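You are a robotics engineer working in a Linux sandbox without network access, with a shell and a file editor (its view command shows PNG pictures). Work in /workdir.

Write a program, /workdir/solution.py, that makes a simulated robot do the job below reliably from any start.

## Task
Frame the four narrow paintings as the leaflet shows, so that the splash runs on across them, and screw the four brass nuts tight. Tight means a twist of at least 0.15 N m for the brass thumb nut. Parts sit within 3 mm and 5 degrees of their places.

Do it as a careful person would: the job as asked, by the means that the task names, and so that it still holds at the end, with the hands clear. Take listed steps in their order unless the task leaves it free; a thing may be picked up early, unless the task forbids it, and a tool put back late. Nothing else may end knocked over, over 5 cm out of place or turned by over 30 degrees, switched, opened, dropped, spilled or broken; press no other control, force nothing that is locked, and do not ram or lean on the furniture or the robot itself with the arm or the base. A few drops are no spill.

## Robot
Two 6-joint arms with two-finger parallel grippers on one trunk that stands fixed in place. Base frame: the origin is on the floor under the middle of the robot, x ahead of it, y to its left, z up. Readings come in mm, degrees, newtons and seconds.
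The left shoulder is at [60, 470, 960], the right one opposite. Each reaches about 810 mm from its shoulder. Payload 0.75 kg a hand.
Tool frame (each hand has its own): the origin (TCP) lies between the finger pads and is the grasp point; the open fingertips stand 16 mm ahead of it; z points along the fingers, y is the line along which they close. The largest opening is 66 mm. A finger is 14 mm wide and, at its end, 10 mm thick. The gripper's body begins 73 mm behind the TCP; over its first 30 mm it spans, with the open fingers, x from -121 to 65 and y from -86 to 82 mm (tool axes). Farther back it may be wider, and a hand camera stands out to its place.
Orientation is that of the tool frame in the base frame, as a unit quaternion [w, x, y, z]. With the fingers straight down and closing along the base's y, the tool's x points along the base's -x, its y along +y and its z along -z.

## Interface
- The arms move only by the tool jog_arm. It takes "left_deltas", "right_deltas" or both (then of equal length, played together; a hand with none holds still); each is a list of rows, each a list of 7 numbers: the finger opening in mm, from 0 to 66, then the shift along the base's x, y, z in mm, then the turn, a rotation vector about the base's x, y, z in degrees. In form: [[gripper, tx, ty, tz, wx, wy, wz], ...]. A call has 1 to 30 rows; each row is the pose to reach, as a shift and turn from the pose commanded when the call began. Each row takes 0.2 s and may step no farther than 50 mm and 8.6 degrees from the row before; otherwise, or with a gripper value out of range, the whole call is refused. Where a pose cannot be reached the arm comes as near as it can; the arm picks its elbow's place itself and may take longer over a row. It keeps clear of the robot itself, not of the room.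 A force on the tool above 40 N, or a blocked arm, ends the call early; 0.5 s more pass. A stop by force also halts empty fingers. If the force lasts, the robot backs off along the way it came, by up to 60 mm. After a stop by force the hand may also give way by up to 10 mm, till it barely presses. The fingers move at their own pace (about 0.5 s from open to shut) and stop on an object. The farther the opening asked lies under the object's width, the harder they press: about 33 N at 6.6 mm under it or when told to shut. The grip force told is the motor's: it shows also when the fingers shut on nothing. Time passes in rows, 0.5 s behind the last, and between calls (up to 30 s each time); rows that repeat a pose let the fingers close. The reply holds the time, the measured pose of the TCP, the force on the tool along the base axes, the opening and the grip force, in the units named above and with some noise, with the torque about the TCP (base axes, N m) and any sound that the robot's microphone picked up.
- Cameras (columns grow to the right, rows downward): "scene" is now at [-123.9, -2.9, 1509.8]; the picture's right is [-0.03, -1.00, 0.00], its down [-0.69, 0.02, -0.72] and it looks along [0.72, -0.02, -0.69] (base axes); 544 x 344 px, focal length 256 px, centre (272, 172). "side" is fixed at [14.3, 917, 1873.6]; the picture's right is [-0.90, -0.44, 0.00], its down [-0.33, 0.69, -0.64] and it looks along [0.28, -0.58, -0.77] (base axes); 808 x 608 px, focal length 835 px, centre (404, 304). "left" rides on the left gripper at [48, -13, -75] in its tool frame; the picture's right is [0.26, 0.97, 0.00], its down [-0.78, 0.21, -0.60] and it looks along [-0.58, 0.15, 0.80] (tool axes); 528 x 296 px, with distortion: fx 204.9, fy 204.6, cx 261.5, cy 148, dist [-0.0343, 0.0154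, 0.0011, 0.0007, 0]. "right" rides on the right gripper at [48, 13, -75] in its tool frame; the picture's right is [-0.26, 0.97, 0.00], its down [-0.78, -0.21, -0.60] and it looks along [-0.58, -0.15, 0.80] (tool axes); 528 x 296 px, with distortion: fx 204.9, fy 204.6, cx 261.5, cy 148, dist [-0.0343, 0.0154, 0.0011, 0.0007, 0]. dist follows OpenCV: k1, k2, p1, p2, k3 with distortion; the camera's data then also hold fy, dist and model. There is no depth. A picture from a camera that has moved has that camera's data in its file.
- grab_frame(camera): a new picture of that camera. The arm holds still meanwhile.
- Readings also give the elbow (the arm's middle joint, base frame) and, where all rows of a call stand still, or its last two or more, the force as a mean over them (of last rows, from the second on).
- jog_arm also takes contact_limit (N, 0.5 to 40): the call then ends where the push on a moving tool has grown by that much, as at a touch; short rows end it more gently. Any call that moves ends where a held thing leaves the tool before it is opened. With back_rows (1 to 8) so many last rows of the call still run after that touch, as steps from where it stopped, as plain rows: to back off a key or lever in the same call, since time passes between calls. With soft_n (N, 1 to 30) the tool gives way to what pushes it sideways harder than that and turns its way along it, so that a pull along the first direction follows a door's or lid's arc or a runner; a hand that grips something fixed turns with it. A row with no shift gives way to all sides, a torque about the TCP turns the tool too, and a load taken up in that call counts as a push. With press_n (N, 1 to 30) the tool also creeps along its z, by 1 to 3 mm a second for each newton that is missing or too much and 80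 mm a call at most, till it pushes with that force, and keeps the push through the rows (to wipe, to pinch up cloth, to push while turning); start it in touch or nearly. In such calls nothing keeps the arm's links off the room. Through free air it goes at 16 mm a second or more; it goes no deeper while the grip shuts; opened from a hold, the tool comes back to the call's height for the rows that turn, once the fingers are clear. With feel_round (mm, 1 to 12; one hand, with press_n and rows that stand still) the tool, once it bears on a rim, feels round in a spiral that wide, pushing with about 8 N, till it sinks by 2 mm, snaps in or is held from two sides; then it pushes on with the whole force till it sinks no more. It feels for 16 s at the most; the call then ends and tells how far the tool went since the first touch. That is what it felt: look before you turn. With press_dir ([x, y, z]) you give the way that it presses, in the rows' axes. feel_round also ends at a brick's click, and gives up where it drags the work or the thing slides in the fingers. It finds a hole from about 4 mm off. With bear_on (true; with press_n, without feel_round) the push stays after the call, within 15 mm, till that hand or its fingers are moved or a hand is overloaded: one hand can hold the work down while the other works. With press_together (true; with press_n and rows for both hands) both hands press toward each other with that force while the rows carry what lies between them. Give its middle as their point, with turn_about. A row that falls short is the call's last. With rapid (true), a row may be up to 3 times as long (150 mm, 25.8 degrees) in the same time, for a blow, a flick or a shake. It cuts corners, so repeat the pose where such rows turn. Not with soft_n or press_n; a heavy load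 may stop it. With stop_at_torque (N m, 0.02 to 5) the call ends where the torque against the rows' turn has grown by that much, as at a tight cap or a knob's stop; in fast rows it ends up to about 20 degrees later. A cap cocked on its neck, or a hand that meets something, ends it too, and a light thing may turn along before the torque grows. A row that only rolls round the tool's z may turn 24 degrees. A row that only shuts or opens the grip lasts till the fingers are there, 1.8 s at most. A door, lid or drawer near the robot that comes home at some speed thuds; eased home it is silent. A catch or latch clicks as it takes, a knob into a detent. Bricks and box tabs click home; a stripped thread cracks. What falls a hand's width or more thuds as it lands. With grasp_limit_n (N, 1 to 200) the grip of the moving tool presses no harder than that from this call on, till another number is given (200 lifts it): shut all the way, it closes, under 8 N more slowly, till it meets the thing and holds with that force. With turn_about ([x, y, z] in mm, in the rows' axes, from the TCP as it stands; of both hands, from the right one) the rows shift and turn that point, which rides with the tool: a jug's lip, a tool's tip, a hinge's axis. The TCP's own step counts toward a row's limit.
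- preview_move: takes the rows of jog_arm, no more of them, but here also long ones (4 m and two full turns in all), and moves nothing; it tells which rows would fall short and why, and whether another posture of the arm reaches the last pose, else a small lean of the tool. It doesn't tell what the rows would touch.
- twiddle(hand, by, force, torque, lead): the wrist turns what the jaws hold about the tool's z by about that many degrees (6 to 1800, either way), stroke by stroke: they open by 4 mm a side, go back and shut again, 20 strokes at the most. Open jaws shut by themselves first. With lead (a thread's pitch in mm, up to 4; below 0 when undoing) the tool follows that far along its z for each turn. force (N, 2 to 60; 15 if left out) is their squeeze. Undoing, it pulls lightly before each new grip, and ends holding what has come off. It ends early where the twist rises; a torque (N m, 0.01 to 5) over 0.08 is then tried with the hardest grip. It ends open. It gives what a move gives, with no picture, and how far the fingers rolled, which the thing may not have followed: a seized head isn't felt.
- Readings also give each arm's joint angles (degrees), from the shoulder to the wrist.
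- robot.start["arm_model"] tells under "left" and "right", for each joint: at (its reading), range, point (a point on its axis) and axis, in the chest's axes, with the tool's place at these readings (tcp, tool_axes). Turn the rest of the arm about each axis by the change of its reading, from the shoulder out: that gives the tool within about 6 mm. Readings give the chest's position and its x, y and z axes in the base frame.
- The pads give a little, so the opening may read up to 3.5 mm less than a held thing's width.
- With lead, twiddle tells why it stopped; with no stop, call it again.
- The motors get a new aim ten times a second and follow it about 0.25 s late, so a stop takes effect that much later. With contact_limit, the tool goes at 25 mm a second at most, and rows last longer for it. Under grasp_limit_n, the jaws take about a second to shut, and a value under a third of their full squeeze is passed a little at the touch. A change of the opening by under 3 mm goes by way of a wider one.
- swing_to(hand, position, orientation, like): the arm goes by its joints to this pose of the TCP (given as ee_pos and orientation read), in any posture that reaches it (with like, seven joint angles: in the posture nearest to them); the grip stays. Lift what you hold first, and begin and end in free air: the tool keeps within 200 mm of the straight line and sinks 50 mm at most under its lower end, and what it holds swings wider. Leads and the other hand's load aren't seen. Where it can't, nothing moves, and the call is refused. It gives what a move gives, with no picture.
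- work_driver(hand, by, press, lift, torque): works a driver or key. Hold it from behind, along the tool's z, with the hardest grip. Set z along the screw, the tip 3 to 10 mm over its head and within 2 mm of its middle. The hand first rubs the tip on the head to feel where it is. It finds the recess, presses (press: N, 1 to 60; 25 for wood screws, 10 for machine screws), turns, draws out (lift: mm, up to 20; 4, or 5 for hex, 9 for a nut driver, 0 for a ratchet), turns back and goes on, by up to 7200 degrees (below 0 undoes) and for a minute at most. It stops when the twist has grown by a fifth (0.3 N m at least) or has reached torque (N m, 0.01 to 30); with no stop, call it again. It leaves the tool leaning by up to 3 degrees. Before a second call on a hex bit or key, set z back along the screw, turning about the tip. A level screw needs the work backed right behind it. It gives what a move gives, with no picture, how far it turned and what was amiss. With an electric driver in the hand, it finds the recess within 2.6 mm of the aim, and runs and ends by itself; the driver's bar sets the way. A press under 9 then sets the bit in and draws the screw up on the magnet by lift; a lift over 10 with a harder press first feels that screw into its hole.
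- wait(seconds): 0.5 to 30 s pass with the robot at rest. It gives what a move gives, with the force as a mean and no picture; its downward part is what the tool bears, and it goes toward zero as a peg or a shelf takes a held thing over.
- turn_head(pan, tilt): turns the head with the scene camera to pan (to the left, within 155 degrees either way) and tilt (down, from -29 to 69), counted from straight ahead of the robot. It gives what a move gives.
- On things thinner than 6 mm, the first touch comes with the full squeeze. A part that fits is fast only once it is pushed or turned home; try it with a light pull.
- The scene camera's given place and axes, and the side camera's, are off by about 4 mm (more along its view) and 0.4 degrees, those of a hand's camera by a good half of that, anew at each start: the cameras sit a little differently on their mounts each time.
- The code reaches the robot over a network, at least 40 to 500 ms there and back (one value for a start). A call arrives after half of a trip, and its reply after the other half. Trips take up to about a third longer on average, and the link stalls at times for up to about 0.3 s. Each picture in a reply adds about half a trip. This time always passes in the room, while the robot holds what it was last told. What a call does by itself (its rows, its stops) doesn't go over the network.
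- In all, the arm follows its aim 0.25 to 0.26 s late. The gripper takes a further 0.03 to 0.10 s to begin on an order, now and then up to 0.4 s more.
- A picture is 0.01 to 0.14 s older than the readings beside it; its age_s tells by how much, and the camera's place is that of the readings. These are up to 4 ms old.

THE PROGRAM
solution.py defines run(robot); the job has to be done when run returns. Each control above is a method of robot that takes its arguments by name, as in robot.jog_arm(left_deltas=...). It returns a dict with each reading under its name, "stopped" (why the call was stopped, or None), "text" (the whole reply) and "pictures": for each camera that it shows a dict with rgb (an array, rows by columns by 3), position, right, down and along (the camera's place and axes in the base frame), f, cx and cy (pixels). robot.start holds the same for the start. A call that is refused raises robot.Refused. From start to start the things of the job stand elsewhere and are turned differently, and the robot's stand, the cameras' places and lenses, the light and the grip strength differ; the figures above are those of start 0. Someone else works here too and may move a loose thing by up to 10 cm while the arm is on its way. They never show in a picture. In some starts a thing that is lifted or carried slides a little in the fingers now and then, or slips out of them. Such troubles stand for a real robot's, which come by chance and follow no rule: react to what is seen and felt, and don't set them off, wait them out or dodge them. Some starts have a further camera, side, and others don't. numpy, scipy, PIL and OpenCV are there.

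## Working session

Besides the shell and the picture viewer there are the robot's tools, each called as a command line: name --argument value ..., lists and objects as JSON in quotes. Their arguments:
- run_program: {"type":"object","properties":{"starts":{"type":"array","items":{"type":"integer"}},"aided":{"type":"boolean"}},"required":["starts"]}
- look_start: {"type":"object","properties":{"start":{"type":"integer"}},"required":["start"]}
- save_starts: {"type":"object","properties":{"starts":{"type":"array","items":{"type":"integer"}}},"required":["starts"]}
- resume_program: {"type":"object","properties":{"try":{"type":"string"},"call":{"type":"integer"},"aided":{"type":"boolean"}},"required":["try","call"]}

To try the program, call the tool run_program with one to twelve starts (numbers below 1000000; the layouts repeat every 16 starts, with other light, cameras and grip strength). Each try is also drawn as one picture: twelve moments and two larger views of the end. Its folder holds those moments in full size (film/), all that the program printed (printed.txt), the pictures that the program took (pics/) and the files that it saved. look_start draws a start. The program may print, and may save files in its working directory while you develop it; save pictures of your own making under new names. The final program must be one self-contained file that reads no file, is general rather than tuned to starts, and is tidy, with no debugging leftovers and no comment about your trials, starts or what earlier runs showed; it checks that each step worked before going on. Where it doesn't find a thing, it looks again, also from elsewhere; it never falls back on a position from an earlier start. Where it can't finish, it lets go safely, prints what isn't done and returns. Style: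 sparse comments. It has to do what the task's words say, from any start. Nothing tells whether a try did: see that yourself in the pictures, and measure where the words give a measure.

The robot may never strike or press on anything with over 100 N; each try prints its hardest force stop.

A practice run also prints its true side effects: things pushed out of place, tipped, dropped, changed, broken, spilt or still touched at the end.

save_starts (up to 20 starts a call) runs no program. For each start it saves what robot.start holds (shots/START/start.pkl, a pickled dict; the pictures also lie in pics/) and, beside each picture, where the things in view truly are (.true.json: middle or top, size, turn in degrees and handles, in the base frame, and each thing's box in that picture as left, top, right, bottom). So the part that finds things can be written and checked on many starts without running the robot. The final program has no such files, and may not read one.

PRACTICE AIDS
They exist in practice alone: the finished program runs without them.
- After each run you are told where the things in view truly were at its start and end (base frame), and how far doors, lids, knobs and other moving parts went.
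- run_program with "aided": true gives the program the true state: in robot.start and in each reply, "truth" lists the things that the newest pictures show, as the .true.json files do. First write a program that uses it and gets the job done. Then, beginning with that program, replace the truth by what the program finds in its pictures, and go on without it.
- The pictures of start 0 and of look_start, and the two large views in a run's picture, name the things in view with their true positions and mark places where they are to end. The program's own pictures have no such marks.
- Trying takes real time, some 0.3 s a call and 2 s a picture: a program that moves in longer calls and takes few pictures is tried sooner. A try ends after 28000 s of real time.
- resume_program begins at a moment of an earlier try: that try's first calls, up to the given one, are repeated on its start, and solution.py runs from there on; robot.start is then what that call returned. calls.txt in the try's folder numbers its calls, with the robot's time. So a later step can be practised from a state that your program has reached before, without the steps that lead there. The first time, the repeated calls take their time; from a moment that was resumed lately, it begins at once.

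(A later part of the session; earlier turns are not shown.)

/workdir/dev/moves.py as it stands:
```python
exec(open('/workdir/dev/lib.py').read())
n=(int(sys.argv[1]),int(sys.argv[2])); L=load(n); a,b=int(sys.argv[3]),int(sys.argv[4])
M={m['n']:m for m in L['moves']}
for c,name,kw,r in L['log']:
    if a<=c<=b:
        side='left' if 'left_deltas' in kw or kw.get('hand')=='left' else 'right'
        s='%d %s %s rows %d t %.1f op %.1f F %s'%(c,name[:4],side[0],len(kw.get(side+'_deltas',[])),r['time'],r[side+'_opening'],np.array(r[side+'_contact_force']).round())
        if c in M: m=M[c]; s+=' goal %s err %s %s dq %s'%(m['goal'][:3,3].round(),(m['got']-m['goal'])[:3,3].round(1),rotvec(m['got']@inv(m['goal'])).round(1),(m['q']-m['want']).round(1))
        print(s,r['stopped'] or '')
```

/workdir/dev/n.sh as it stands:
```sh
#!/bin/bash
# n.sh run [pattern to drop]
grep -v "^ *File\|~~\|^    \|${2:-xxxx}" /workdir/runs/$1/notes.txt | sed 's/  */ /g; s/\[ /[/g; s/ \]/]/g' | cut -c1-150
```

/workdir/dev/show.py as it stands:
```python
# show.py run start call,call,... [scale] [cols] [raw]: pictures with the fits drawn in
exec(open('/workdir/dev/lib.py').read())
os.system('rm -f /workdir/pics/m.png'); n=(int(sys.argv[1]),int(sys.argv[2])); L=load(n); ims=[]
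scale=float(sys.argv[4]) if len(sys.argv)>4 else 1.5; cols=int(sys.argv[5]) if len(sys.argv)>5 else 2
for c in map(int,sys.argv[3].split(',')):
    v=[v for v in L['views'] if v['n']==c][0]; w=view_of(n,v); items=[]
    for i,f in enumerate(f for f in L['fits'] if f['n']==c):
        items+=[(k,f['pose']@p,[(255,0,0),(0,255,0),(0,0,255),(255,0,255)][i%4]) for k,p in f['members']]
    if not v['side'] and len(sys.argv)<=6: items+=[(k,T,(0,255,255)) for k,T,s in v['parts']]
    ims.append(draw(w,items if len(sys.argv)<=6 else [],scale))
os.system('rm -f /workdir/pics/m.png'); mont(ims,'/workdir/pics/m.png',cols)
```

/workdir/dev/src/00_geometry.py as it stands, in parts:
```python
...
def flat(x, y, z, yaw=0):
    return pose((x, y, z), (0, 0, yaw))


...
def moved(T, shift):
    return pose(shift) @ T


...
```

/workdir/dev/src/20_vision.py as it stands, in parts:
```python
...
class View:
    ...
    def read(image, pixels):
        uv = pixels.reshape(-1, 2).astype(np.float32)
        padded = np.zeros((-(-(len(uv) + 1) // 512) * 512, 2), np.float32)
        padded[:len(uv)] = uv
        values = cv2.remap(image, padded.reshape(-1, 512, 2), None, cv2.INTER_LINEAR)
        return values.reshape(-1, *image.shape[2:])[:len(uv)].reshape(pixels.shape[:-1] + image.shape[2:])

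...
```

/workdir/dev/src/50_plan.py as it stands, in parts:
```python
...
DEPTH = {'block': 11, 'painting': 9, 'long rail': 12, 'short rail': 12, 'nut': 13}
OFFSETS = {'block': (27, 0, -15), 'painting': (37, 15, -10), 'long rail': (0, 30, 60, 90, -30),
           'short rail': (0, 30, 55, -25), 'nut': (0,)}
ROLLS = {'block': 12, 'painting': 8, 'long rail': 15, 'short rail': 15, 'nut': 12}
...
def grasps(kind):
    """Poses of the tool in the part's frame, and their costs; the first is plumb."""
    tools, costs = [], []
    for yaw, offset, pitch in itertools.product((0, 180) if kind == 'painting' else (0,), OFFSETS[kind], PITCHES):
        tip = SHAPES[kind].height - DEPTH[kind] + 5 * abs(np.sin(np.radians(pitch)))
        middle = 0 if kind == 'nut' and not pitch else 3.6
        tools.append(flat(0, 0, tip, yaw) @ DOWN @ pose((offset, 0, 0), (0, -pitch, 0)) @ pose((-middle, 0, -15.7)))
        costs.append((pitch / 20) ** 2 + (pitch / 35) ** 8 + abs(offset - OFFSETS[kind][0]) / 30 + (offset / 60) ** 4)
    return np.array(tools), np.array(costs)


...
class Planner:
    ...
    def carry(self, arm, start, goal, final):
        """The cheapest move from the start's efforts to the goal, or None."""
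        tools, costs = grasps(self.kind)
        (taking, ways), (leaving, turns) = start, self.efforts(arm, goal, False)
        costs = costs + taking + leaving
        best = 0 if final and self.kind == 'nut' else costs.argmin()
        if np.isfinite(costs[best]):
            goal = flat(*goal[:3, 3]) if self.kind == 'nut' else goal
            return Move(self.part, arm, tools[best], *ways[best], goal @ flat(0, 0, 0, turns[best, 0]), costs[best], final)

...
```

```bash
cd /workdir && dev/n.sh 016_start3 | awk -F'[][ ]' '$2>=208 && $2<=302' | cut -c1-140 | grep -v "plan" | tail -62; python dev/moves.py 16 3 268 300
```

```text
[219 361] fit long rail m 0.96 e 1.00 n 235 d [-0.4 -0. -0.1 0.1 0. -0.] sd [2.8 0.1 0.7 0.9 0.4 0.2]
[219 361] fit board m 0.96 e 1.00 n 788 d [0.3 -0.5 -0.1 -0.1 -0.1 -0.2] sd [0.1 0.2 0.2 0.2 0.2 0.1]
[222 365] settled [-0.2 -0.1 36.2 0.1 0.1 -0.2]
[223 367] entered [-0.7 0.7 25.2 -0. 0.2 0.1]
[224 370] home [0.4 -0.5 0.2 -0.2 -0.1 0.2]
[228 374] fit board m 0.95 e 0.96 n 1184 d [0.9 0.3 0.1 -0.1 -0. -0.] sd [0.3 0.2 0.2 0.1 0.1 0.1]
[228 374] fit long rail m 0.86 e 1.00 n 334 d [1.6 -0.6 2. -2.1 1.4 -0.3] sd [2.8 0.2 2.3 1.1 1.1 0.2]
[228 374] put [1.6 -0.6 2. -2.1 1.4 -0.3]
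[228 374] CHECKPOINT 9 call 228
[230 378] fit long rail m 0.99 e 0.95 n 397 d [-1.8 1.5 0.3 -0. -0.1 0.1] sd [0.4 0.2 0.8 0.5 0.2 0.1]
[232 382] fit long rail m 0.98 e 1.00 n 395 d [2.3 -0.2 0. -0.3 -0.1 0.] sd [2.5 0.1 0.6 0.5 0.2 0.1]
[236 388] fit long rail m 1.00 e 1.00 n 223 d [-0.2 -0. 1. 0.3 0.2 -0.3] sd [2.8 0.2 0.6 0.9 0.3 0.1]
[236 388] fit board m 0.95 e 0.92 n 902 d [0.6 1.1 1.2 -0.1 0.3 0.2] sd [0.2 0.3 0.3 0.1 0.2 0.1]
[238 390] fit long rail m 0.99 e 1.00 n 223 d [-0.1 0. 0.1 0.1 -0.1 -0.] sd [2.8 0.2 0.6 0.9 0.3 0.1]
[238 390] fit board m 0.97 e 0.94 n 745 d [0.6 -0. 1.6 0.1 0.2 -0.] sd [0.3 0.4 0.4 0.2 0.2 0.1]
[238 390] settled [-0.6 0.2 34.4 0.2 0.3 0.1]
[239 392] entered [1.1 -1.9 32.9 -0.3 -0.2 -0.2]
[240 398] wiggled [2.6 -4.4 33.4 -0.7 -0.6 -0.2]
[241 403] wiggled [2.3 -4. 33.2 -0.7 -0.6 -0.1]
[245 407] fit board m 0.98 e 0.98 n 791 d [-0.7 0.1 1.3 -0.2 0.1 0.] sd [0.2 0.4 0.4 0.2 0.2 0.1]
[245 407] fit long rail m 1.00 e 1.00 n 239 d [0.3 -0.3 -0.3 -0.9 -0.2 0.1] sd [2.8 0.5 3.1 1. 1.5 0.3]
[245 407] put [0.3 -0.3 -0.3 -0.9 -0.2 0.1]
[245 407] CHECKPOINT 10 call 245
[247 412] fit short rail m 0.98 e 1.00 n 349 d [0.8 -0.8 -1.3 -2.6 -0.4 -0.] sd [0.8 0.2 2. 0.9 0.9 0.1]
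[249 416] fit short rail m 0.94 e 1.00 n 402 d [1. 1.1 -0. 2. -0.1 -0.1] sd [2.6 0.2 2. 1.1 0.9 0.2]
[253 424] fit short rail m 0.99 e 1.00 n 248 d [-0.3 -0. 0.9 0.4 0. 0.1] sd [2.1 0.1 0.9 0.8 0.7 0.2]
[253 424] fit board m 0.91 e 0.82 n 1015 d [0.5 -0.3 0.9 -0.1 0.1 -0.] sd [0.1 0.1 0.3 0.2 0.2 0.1]
[259 432] fit board m 0.91 e 0.87 n 1361 d [0.2 0.1 0.6 0.1 0. 0.1] sd [0.1 0.1 0.2 0.1 0.1 0.1]
[259 432] fit short rail m 0.85 e 1.00 n 389 d [-0. -0.7 -0.2 -0.6 -0.1 -0.4] sd [2.3 0.1 2.2 1. 1.2 0.2]
[259 432] put [-0. -0.7 -0.2 -0.6 -0.1 -0.4]
[262 441] fit short rail m 0.97 e 1.00 n 359 d [0.2 -0.3 -0.3 -0. -0. -0.5] sd [0.3 0.2 0.7 0.5 0.2 0.1]
[264 444] fit short rail m 0.99 e 1.00 n 402 d [-1.3 -0.5 0.1 -0. 0. -0.] sd [1.3 0.1 0.8 0.4 0.2 0.1]
[268 450] fit short rail m 1.00 e 1.00 n 297 d [1.1 0.1 0.8 0.1 0.4 0.] sd [1.8 0.1 0.9 0.7 0.5 0.1]
[268 450] fit board m 0.94 e 1.00 n 527 d [-0.3 -0.5 0.4 -0.1 0. -0.] sd [0.6 0.3 0.3 0.3 0.3 0.3]
[270 452] fit short rail m 1.00 e 1.00 n 299 d [1.7 -0.1 0. -0.2 -0.3 -0.1] sd [2. 0.1 0.9 0.7 0.6 0.1]
[270 452] fit board m 0.88 e 1.00 n 343 d [0.4 -0.1 0.1 -0.1 -0. -0.] sd [0.8 0.3 0.4 0.2 0.3 0.4]
[273 457] settled [-0. 0.4 26.8 0. 0.1 0.1]
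[274 459] entered [0.3 0.1 22.1 -0.4 -0.3 0.2]
[275 464] wiggled [1. 1.2 12.5 0.2 -0. 0.1]
[276 466] home [1.8 0.4 7. -0.2 -0.3 0.2]
[280 472] fit board m 0.93 e 1.00 n 575 d [0.2 -1.7 -0.5 0. -0. 0.3] sd [0.7 0.3 0.3 0.2 0.3 0.2]
[280 472] fit short rail m 0.99 e 1.00 n 368 d [-1.6 1.4 6.2 0.3 2.7 -0.2] sd [2.1 0.7 0.8 1.8 1. 0.1]
[280 472] put [-1.6 1.4 6.2 0.3 2.7 -0.2]
[280 472] CHECKPOINT 11 call 280
[283 479] fit short rail m 0.99 e 1.00 n 356 d [0.1 -0.5 -0.5 -0.7 -0. -0.1] sd [0.3 0.2 0.7 0.5 0.2 0.1]
[285 482] fit short rail m 0.85 e 1.00 n 397 d [0.6 0.7 0.1 0.1 0. -0.1] sd [1.3 0.1 0.8 0.5 0.2 0.1]
[285 482] fit short rail m 0.81 e 0.55 n 380 d [-3.8 0.7 -0.1 0.3 0.1 -0.1] sd [1.5 0.2 0.8 0.5 0.2 0.1]
[285 482] fit short rail m 0.80 e 1.00 n 401 d [-6.5 0.6 -0.4 0.2 0.1 -0.1] sd [1.3 0.2 0.8 0.5 0.2 0.1]
[285 482] fit short rail m 0.84 e 1.00 n 397 d [0.6 4.7 0.1 0.1 0. -0.1] sd [1.3 0.1 0.8 0.5 0.2 0.1]
[285 482] fit short rail m 0.84 e 1.00 n 397 d [0.6 -3.3 0.1 0.1 0. -0.1] sd [1.3 0.1 0.8 0.5 0.2 0.1]
[289 489] fit short rail m 1.00 e 1.00 n 254 d [1.1 0.2 1.2 0.1 0.4 0.1] sd [2.4 0.2 0.9 0.8 0.7 0.2]
[289 489] fit board m 0.95 e 1.00 n 651 d [-0.7 2.1 0.7 0.1 0.1 -0.1] sd [0.4 0.3 0.3 0.3 0.2 0.2]
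[291 491] fit short rail m 1.00 e 1.00 n 247 d [0. 0.1 0. 0.1 0.1 -0.] sd [2.4 0.2 0.9 0.8 0.7 0.2]
[291 491] fit board m 0.96 e 1.00 n 474 d [0.1 -0.1 0.7 0.2 -0. -0.1] sd [0.5 0.3 0.4 0.3 0.2 0.3]
[295 496] settled [0.2 -0.2 25.4 -0. 0.1 0.]
[296 498] entered [1.8 0.2 17.4 0.2 -0.3 0.1]
[297 504] wiggled [1.5 -0. 13.3 0.2 -0.2 0.1]
[298 506] home [2.4 0.3 6.6 0.3 -0.6 0.1]
[302 510] fit board m 0.94 e 0.94 n 567 d [1.5 2.9 -0.5 -0. -0.1 0.1] sd [0.7 0.2 0.3 0.2 0.3 0.2]
[302 510] fit short rail m 0.99 e 1.00 n 274 d [-0.2 -1.4 -0.2 0. -0.1 -0.] sd [2.4 0.4 2.8 0.9 1.9 0.3]
[302 510] put [-0.2 -1.4 -0.2 0. -0.1 -0.]
[302 510] CHECKPOINT 12 call 302
269 jog_ l rows 4 t 452.3 op 18.9 F [ 0. -1. -1.] goal [410.  91. 804.] err [ 0.7 -0.2  0.9] [-0.  -0.   0.2] dq [-0.1  0.  -0.2  0.   0.2  0.1] 
271 jog_ l rows 3 t 454.1 op 18.9 F [ 1. -1. -2.] 
272 jog_ l rows 3 t 455.5 op 18.9 F [ 1. -2. -1.] 
273 jog_ l rows 3 t 456.8 op 18.9 F [ 4. -3. -0.] 
274 jog_ l rows 7 t 459.0 op 18.9 F [-6.  8.  0.] goal [409.  91. 792.] err [0.2 0.3 8. ] [-0.4 -0.3  0.2] dq [-0.1 -1.1  0.4  0.1  0.2  0.1] 
275 jog_ l rows 22 t 464.3 op 18.9 F [ 0.  2. -3.] 
276 jog_ l rows 6 t 466.2 op 18.9 F [-6.  8. 12.] goal [409.  91. 775.] err [ 1.6  0.5 10. ] [-0.2 -0.3  0.2] dq [-0.1 -1.1  0.  -0.1  0.7  0.1] 
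277 jog_ l rows 2 t 468.9 op 24.1 F [-1.  1. -0.] 
278 jog_ l rows 4 t 470.4 op 24.1 F [ 4. -4. -0.] goal [411.  92. 806.] err [ 0.  -0.7 -0.6] [-0.2 -0.1 -0. ] dq [ 0.  -0.   0.1  0.  -0.4 -0. ] 
279 jog_ l rows 4 t 471.9 op 65.9 F [ 5. -6. -1.] goal [411.  92. 835.] err [ 0.  -0.5 -0.7] [-0.2 -0.  -0.1] dq [ 0.   0.   0.1  0.1 -0.3 -0.1] 
281 jog_ l rows 16 t 476.4 op 65.9 F [ 1. -1. -0.] goal [250. 570. 960.] err [0.1 0.5 1.1] [-0.1 -0.2 -0.1] dq [-0.3 -0.1 -0.2  0.2  0.2 -0.5] 
282 jog_ r rows 9 t 479.0 op 66.0 F [0. 0. 1.] goal [ 336. -418.  875.] err [ 1.2 -0.5  1.8] [-0.  -0.1 -0. ] dq [-0.1 -0.1 -0.3 -0.1  0.3 -0.1] 
284 jog_ r rows 8 t 481.8 op 37.8 F [-1.  0. -1.] goal [ 432. -415.  805.] err [-1.3 -0.3  0.2] [-0.   0.2  0.1] dq [-0.  -0.1  0.2 -0.   0.1 -0.1] 
286 jog_ r rows 6 t 484.5 op 37.8 F [-2. -0. -2.] goal [ 432. -414.  773.] err [-1.  -0.7 -0.2] [-0.1  0.2 -0.3] dq [-0.   0.   0.  -0.1  0.2  0.4] 
287 jog_ r rows 2 t 485.8 op 19.0 F [-1.  0.  1.] 
288 jog_ r rows 10 t 488.6 op 19.0 F [ 0.  0. -0.] goal [ 415. -200.  831.] err [-0.5 -1.4  0.3] [-0.1  0.1 -0.1] dq [-0.1 -0.2  0.2 -0.1  0.1  0. ] 
290 jog_ r rows 4 t 490.6 op 19.0 F [-0. -1. -2.] goal [ 413. -198.  804.] err [-0.6 -3.1 -0.7] [-0.2  0.2 -0.2] dq [-0.3 -0.1  0.4 -0.   0.  -0. ] 
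292 jog_ r rows 3 t 492.5 op 19.0 F [-2. -2. -2.] 
293 jog_ r rows 3 t 493.8 op 19.0 F [ 2.  1. -0.] 
294 jog_ r rows 3 t 495.2 op 19.0 F [ 0.  1. -1.] 
295 jog_ r rows 3 t 496.5 op 19.0 F [-2. -1. -1.] 
296 jog_ r rows 6 t 498.4 op 19.0 F [4. 1. 2.] goal [ 412. -198.  792.] err [1.7 0.  3.4] [ 0.2 -0.3  0.1] dq [-0.1 -0.4 -0.1 -0.1  0.1 -0.1] 
297 jog_ r rows 22 t 503.6 op 19.0 F [ 4.  3. -2.] 
298 jog_ r rows 6 t 505.6 op 19.0 F [-3. -3. 17.] goal [ 412. -198.  775.] err [2.1 0.1 9.6] [ 0.3 -0.6  0.1] dq [-0.1 -1.3  0.1 -0.1  0.5 -0.2] 
299 jog_ r rows 2 t 506.9 op 24.2 F [-2. -3.  1.] 
300 jog_ r rows 4 t 508.5 op 23.9 F [ 2.  2. -1.] goal [ 414. -198.  802.] err [ 1.5 -0.3  0.4] [ 0.2 -0.1  0.2] dq [-0.2 -0.  -0.1  0.1 -0.1 -0.5] 
```

```bash
cd /workdir && python dev/show.py 16 3 219,238,270,280 1.3 2 raw
```

```text
(no output)
```

View /workdir/pics/m.png

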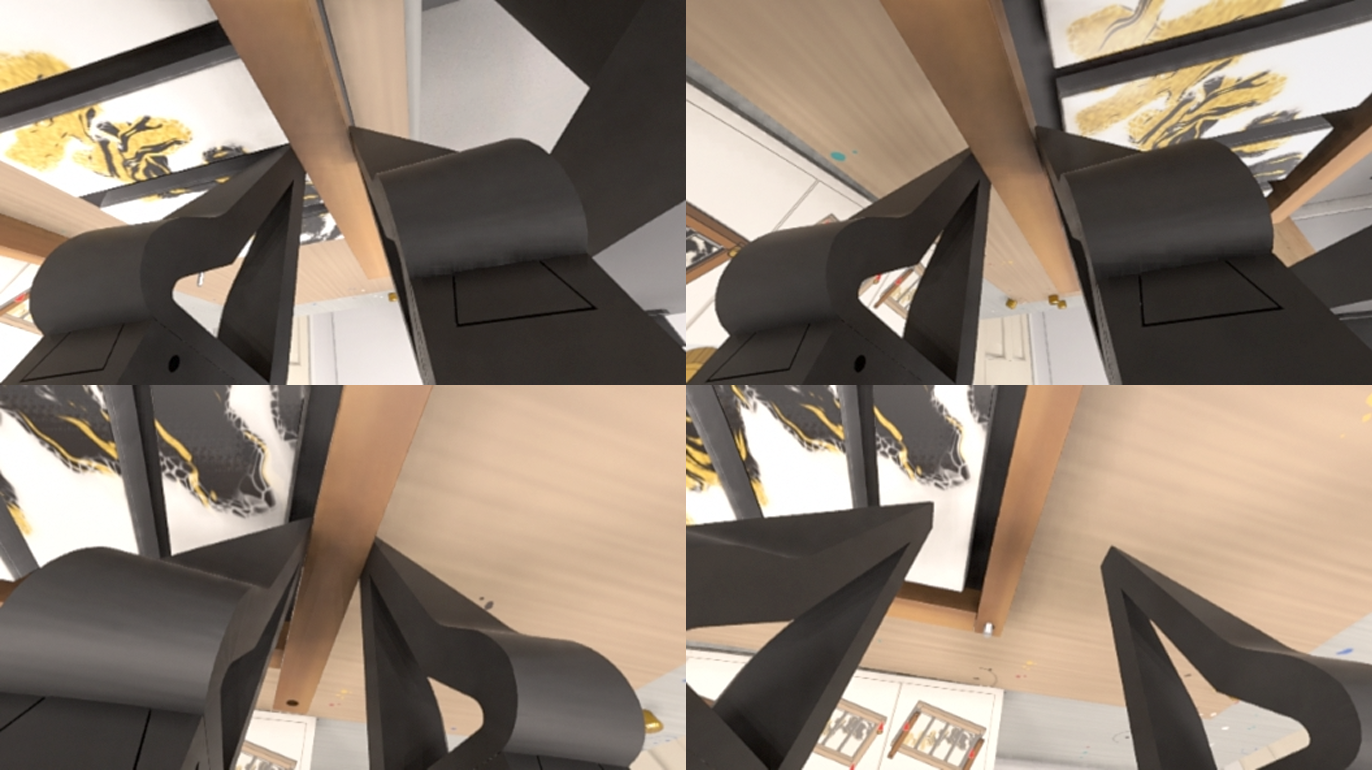

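```bash
cd /workdir && cat dev/t_plan.py; cat dev/t_board.py
```

```text
exec(open('/workdir/dev/lib.py').read())
import time
from multiprocessing import Pool
class R: start=pickle.load(open('/workdir/shots/0/start.pkl','rb'))
def desc(m):
    G=m.grasp; tip=apply(G,[(3.6,0,15.7)])[0]
    return '%s%s p%d o%d r%d c%.0f'%(m.arm.side[0].upper(),'' if m.final else '>(%d,%d,%d,%d)'%(*m.goal[:3,3],yaw_of(m.goal)),round(tilt_of(G))*np.sign(-G[2,0] or 1),abs(tip[0]),m.roll,m.cost)
def one(s):
    b=[t for t in things(s) if 'board' in t['name']][0]['centre']; board=flat(b[0],b[1],746)
    parts=[Part(k,T) for k,T,t in true_parts(s,board) if k!='board']
    if len(parts)<16: parts.append(Part('nut',flat(400,b[1]+600,740)))
    arms=[Arm(R,x) for x in('left','right')]; bench=Bench(board); out=[]; t0=time.time()
    shift={8:(-8,30,0),12:(-8,30,0),11:(-8,-22,0),13:(-12,-26,0)}.get(s,(0,0,0)); board=moved(board,shift)
    seats=[('block',flat(0,y,6)) for y in ROWS]+[('painting',flat(0,y,14)) for y in ROWS[::-1]]+[('long rail',flat(x,0,6,90)) for x in(-97,97)]+[('short rail',flat(0,y,6)) for y in(144.5,-144.5)]+[('nut',flat(x,y,36)) for x,y in STUDS]
    for n,(k,seat) in enumerate(seats):
        line=[]
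        for _ in range(3):
            c=[p for p in parts if p.kind==k and p.state!='placed']
            if k=='painting': c=c[:1]
            if any(p.state=='staged' for p in c): c=[p for p in c if p.state=='staged']
            P=[Planner(arms,bench,board,p,[o for o in parts if o is not p]) for p in c]
            ms=[m for p in P if (m:=p.direct(p.part.pose,board@seat))] or [m for p in P[:2] if (m:=p.plan(board@seat))]
            if not ms: line.append('NONE'); c[0].state='placed'; c[0].pose=board@seat; break
            m=min(ms,key=lambda m:m.cost); line.append(desc(m)); m.part.pose=m.goal; m.part.state='placed' if m.final else 'staged'
            if m.final: break
        if 'NONE' in line or len(line)>1 or m.cost>6 or m.roll: out.append(k[:2]+str(n)+' '+' + '.join(line))
    return '%d (%.0fs): '%(s,time.time()-t0)+' | '.join(out)
if __name__=='__main__':
    for l in Pool(2).map(one,[int(a) for a in sys.argv[1:]] or range(16)): print(l)
exec(open('/workdir/dev/lib.py').read())
def tb(v):
    T=v['truth']; T=T['things'] if isinstance(T,dict) else T
    t=[t for t in T if 'board' in t['name']]; return t and np.r_[t[0]['centre'][:2],t[0]['yaw']+90]
n=(int(sys.argv[1]),int(sys.argv[2])); L=load(n); V={v['n']:v for v in L['views']}
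b0=[v['board'] for v in L['views'] if v['side']][0]; t0=tb(L['views'][0]); rng=np.random.default_rng(0)
for f in L['fits']:
    v=V[f['n']]
    if f['members'][0][0]!='board' or not v['parts'] or not len(tb(v)) or f['n']<int(sys.argv[3]) or f['n']>int(sys.argv[4]): continue
    t=tb(v)-t0; true=b0@flat(t[0],t[1],0,t[2]); w=view_of(n,v)
    mem=[(light_outline(int(round((97.5-p[1,3])/65))) if k=='painting' else SHAPES[k],p) for k,p in f['members']]
    oth=[(SHAPES[k],p) for k,p in f['others']]
    g=true@flat(*rng.normal(0,1.5,2),0,rng.normal(0,.3))
    s='%d %s n%d old %.2f %s'%(f['n'],[k[:2] for k,p,st in v['parts'] if st=='held'],len(mem),f['match'],gap(true,f['pose'])[[0,1,2,5]].round(1))
    for sig,rad in (([2,2,1,.25,.25,.6],(6,4,2,2)),):
        r=fit(w,mem,g,sig,rad,oth); s+=' | %.2f n%d %s'%(r.match,r.seen,gap(true,r.pose).round(1))
    print(s)
```

```bash
cd /workdir && python - <<'P'
import re
s=open('dev/src/50_plan.py').read()
s=s.replace("""OFFSETS = {'block': (27, 0, -15), 'painting': (37, 15, -10), 'long rail': (0, 30, 60, 90, -30),
           'short rail': (0, 30, 55, -25), 'nut': (0,)}""","""OFFSETS = {'block': (27, 0, -15), 'painting': (37, 15, -10), 'long rail': (114,), 'short rail': (68,), 'nut': (0,)}""")
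s=s.replace(" + (offset / 60) ** 4)",")")
open('dev/src/50_plan.py','w').write(s)
s=open('dev/t_plan.py').read()
s=s.replace("flat(0,y,14)","flat(0,y,9)").replace("flat(x,y,36)","flat(x,y,30)").replace("shift={8:(-8,30,0),12:(-8,30,0),11:(-8,-22,0),13:(-12,-26,0)}.get(s,(0,0,0)); board=moved(board,shift)","")
s=s.replace("m.cost>6 or m.roll","m.cost>6 or m.roll or k=='long rail'")
open('dev/t_plan.py','w').write(s)
s=open('dev/src/50_plan.py').read()
s=s.replace("best = 0 if final and self.kind == 'nut' else costs.argmin()","best = costs.argmin()")
open('dev/src/50_plan.py','w').write(s)
P
time python dev/t_plan.py
```

```text
0 (4s): bl0 L p35 o27 r0 c7 | lo8 L p10 o114 r0 c2 | lo9 L p10 o114 r7 c6 | sh10 R>(343,0,771,90) p0 o68 r0 c10 + L p0 o68 r0 c1 | nu13 L p42 o0 r0 c12
1 (17s): bl0 R>(328,1,752,90) p0 o27 r0 c10 + L p0 o27 r0 c1 | pa4 L>(358,1,767,90) p0 o37 r0 c8 + R p0 o37 r0 c0 | lo8 R p20 o114 r0 c3 | lo9 R p20 o114 r-7 c7 | sh10 R>(343,1,771,90) p0 o68 r0 c10 + L p0 o68 r0 c1 | nu13 L>(343,-5,771,-90) p10 o0 r0 c11 + R p10 o0 r0 c2
2 (17s): bl0 R>(328,1,752,90) p0 o27 r0 c10 + L p0 o27 r0 c1 | pa4 L>(358,1,767,-90) p0 o37 r0 c9 + R p0 o37 r0 c1 | lo8 R p20 o114 r0 c3 | lo9 R p20 o114 r-7 c7 | sh10 R>(343,1,771,90) p0 o68 r0 c10 + L p0 o68 r0 c1 | nu13 L>(343,-5,771,-90) p10 o0 r0 c11 + R p10 o0 r0 c2
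3 (12s): pa4 L>(358,-3,767,90) p0 o37 r0 c8 + R p0 o37 r0 c0 | pa5 L p35 o37 r0 c7 | lo8 R p10 o114 r0 c2 | lo9 R p10 o114 r-7 c6 | sh10 R p28 o68 r-7 c9 | nu13 L>(343,10,771,-90) p10 o0 r0 c11 + R p10 o0 r0 c2 | nu15 L p42 o0 r0 c12
4 (15s): bl0 R>(328,1,752,90) p0 o27 r0 c11 + L p0 o27 r0 c1 | pa4 L>(358,1,767,90) p0 o37 r0 c8 + R p0 o37 r0 c0 | lo8 R p20 o114 r0 c3 | lo9 R p20 o114 r-7 c7 | sh10 R>(343,1,771,90) p0 o68 r0 c10 + L p0 o68 r0 c1 | nu13 L>(343,-5,771,-90) p10 o0 r0 c11 + R p10 o0 r0 c2
5 (16s): bl0 R>(328,1,752,90) p0 o27 r0 c10 + L p0 o27 r0 c1 | pa4 L>(358,1,767,90) p0 o37 r0 c9 + R p0 o37 r0 c0 | lo8 R p20 o114 r0 c3 | lo9 R p20 o114 r-7 c7 | sh10 R>(343,1,771,90) p0 o68 r0 c10 + L p0 o68 r0 c1 | nu13 L>(343,-5,771,-90) p10 o0 r0 c11 + R p10 o0 r0 c2
6 (16s): bl0 R>(328,1,752,90) p0 o27 r0 c10 + L p0 o27 r0 c1 | pa4 L>(358,1,767,90) p0 o37 r0 c8 + R p0 o37 r0 c0 | lo8 R p20 o114 r0 c3 | lo9 R p20 o114 r-7 c7 | sh10 R>(343,1,771,90) p0 o68 r0 c10 + L p0 o68 r0 c1 | nu13 L>(343,-5,771,-90) p10 o0 r0 c11 + R p10 o0 r0 c2
7 (12s): pa4 L>(358,-3,767,90) p0 o37 r0 c8 + R p0 o37 r0 c0 | pa5 L p35 o37 r0 c7 | lo8 L p0 o114 r0 c2 | lo9 R p10 o114 r-7 c6 | sh10 R p28 o68 r7 c9 | nu13 L>(343,10,771,-90) p20 o0 r0 c12 + R p10 o0 r0 c2 | nu15 L p42 o0 r0 c12
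8 (25s): pa4 L>(358,-33,767,90) p0 o37 r0 c8 + R p0 o37 r0 c0 | pa5 R p20 o37 r4 c5 | pa6 L>(388,-40,767,180) p10 o37 r-8 c14 + R p0 o37 r0 c1 | lo8 R p0 o114 r0 c2 | lo9 R p10 o114 r-7 c4 | nu13 L>(343,-1,771,-59) p0 o3 r0 c11 + R p0 o3 r0 c2 | nu15 L>(343,-7,771,-59) p20 o0 r0 c12 + R p10 o0 r0 c2
9 (16s): bl0 R>(328,1,752,90) p0 o27 r0 c10 + L p0 o27 r0 c1 | pa4 L>(358,1,767,90) p0 o37 r0 c8 + R p0 o37 r0 c0 | lo8 R p20 o114 r0 c3 | lo9 R p20 o114 r-7 c7 | sh10 R>(343,1,771,90) p0 o68 r0 c10 + L p0 o68 r0 c1 | nu13 L>(343,-5,771,-90) p10 o0 r0 c11 + R p10 o0 r0 c2
10 (15s): bl0 R>(328,1,752,90) p0 o27 r0 c10 + L p0 o27 r0 c1 | pa4 L>(358,-5,767,-90) p10 o37 r0 c11 + R p0 o37 r0 c1 | lo8 R p20 o114 r0 c3 | lo9 R p20 o114 r-7 c7 | sh10 R>(343,1,771,90) p0 o68 r0 c10 + L p0 o68 r0 c1 | nu13 L>(343,-5,771,-90) p10 o0 r0 c11 + R p10 o0 r0 c2
11 (4s): bl1 L p35 o27 r0 c7 | lo8 L p0 o114 r0 c2 | lo9 L p10 o114 r7 c5 | sh10 R>(343,23,771,90) p0 o68 r0 c10 + L p0 o68 r0 c1
12 (22s): pa4 L>(358,-33,767,-90) p0 o37 r0 c9 + R p0 o37 r0 c1 | pa5 R p20 o37 r4 c5 | pa6 L>(388,-40,767,180) p10 o37 r0 c10 + R p0 o37 r0 c1 | lo8 R p0 o114 r0 c2 | lo9 R p10 o114 r-7 c4 | nu13 L>(343,-1,771,-59) p0 o3 r0 c11 + R p0 o3 r0 c2 | nu15 L>(343,5,771,-59) p0 o3 r0 c11 + R p10 o0 r0 c2
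13 (14s): bl0 L p35 o27 r-12 c12 | bl1 R>(378,0,752,90) p0 o27 r0 c10 + L p0 o27 r0 c1 | lo8 L p28 o114 r0 c5 | lo9 L p20 o114 r15 c10 | sh10 R>(393,0,771,90) p0 o68 r0 c10 + L p0 o68 r0 c1 | nu13 L>(393,19,771,-59) p0 o3 r0 c12 + R p20 o0 r0 c3
14 (18s): bl0 R>(328,1,752,90) p0 o27 r0 c10 + L p0 o27 r0 c1 | pa4 L>(358,1,767,90) p0 o37 r0 c8 + R p0 o37 r0 c0 | lo8 R p20 o114 r0 c3 | lo9 R p20 o114 r-7 c7 | sh10 R>(343,1,771,90) p0 o68 r0 c10 + L p0 o68 r0 c1 | nu13 L>(343,-5,771,-59) p0 o3 r0 c11 + R p10 o0 r0 c2
15 (4s): bl0 L p35 o27 r6 c9 | pa4 L>(358,-13,767,90) p10 o37 r-8 c13 + R p0 o37 r0 c0 | lo8 L p10 o114 r0 c2 | lo9 L p10 o114 r7 c6 | sh10 R>(343,0,771,90) p0 o68 r0 c9 + L p0 o68 r0 c1 | nu13 L p42 o0 r0 c12
real	1m56.528s
user	3m34.516s
sys	0m10.320s
```

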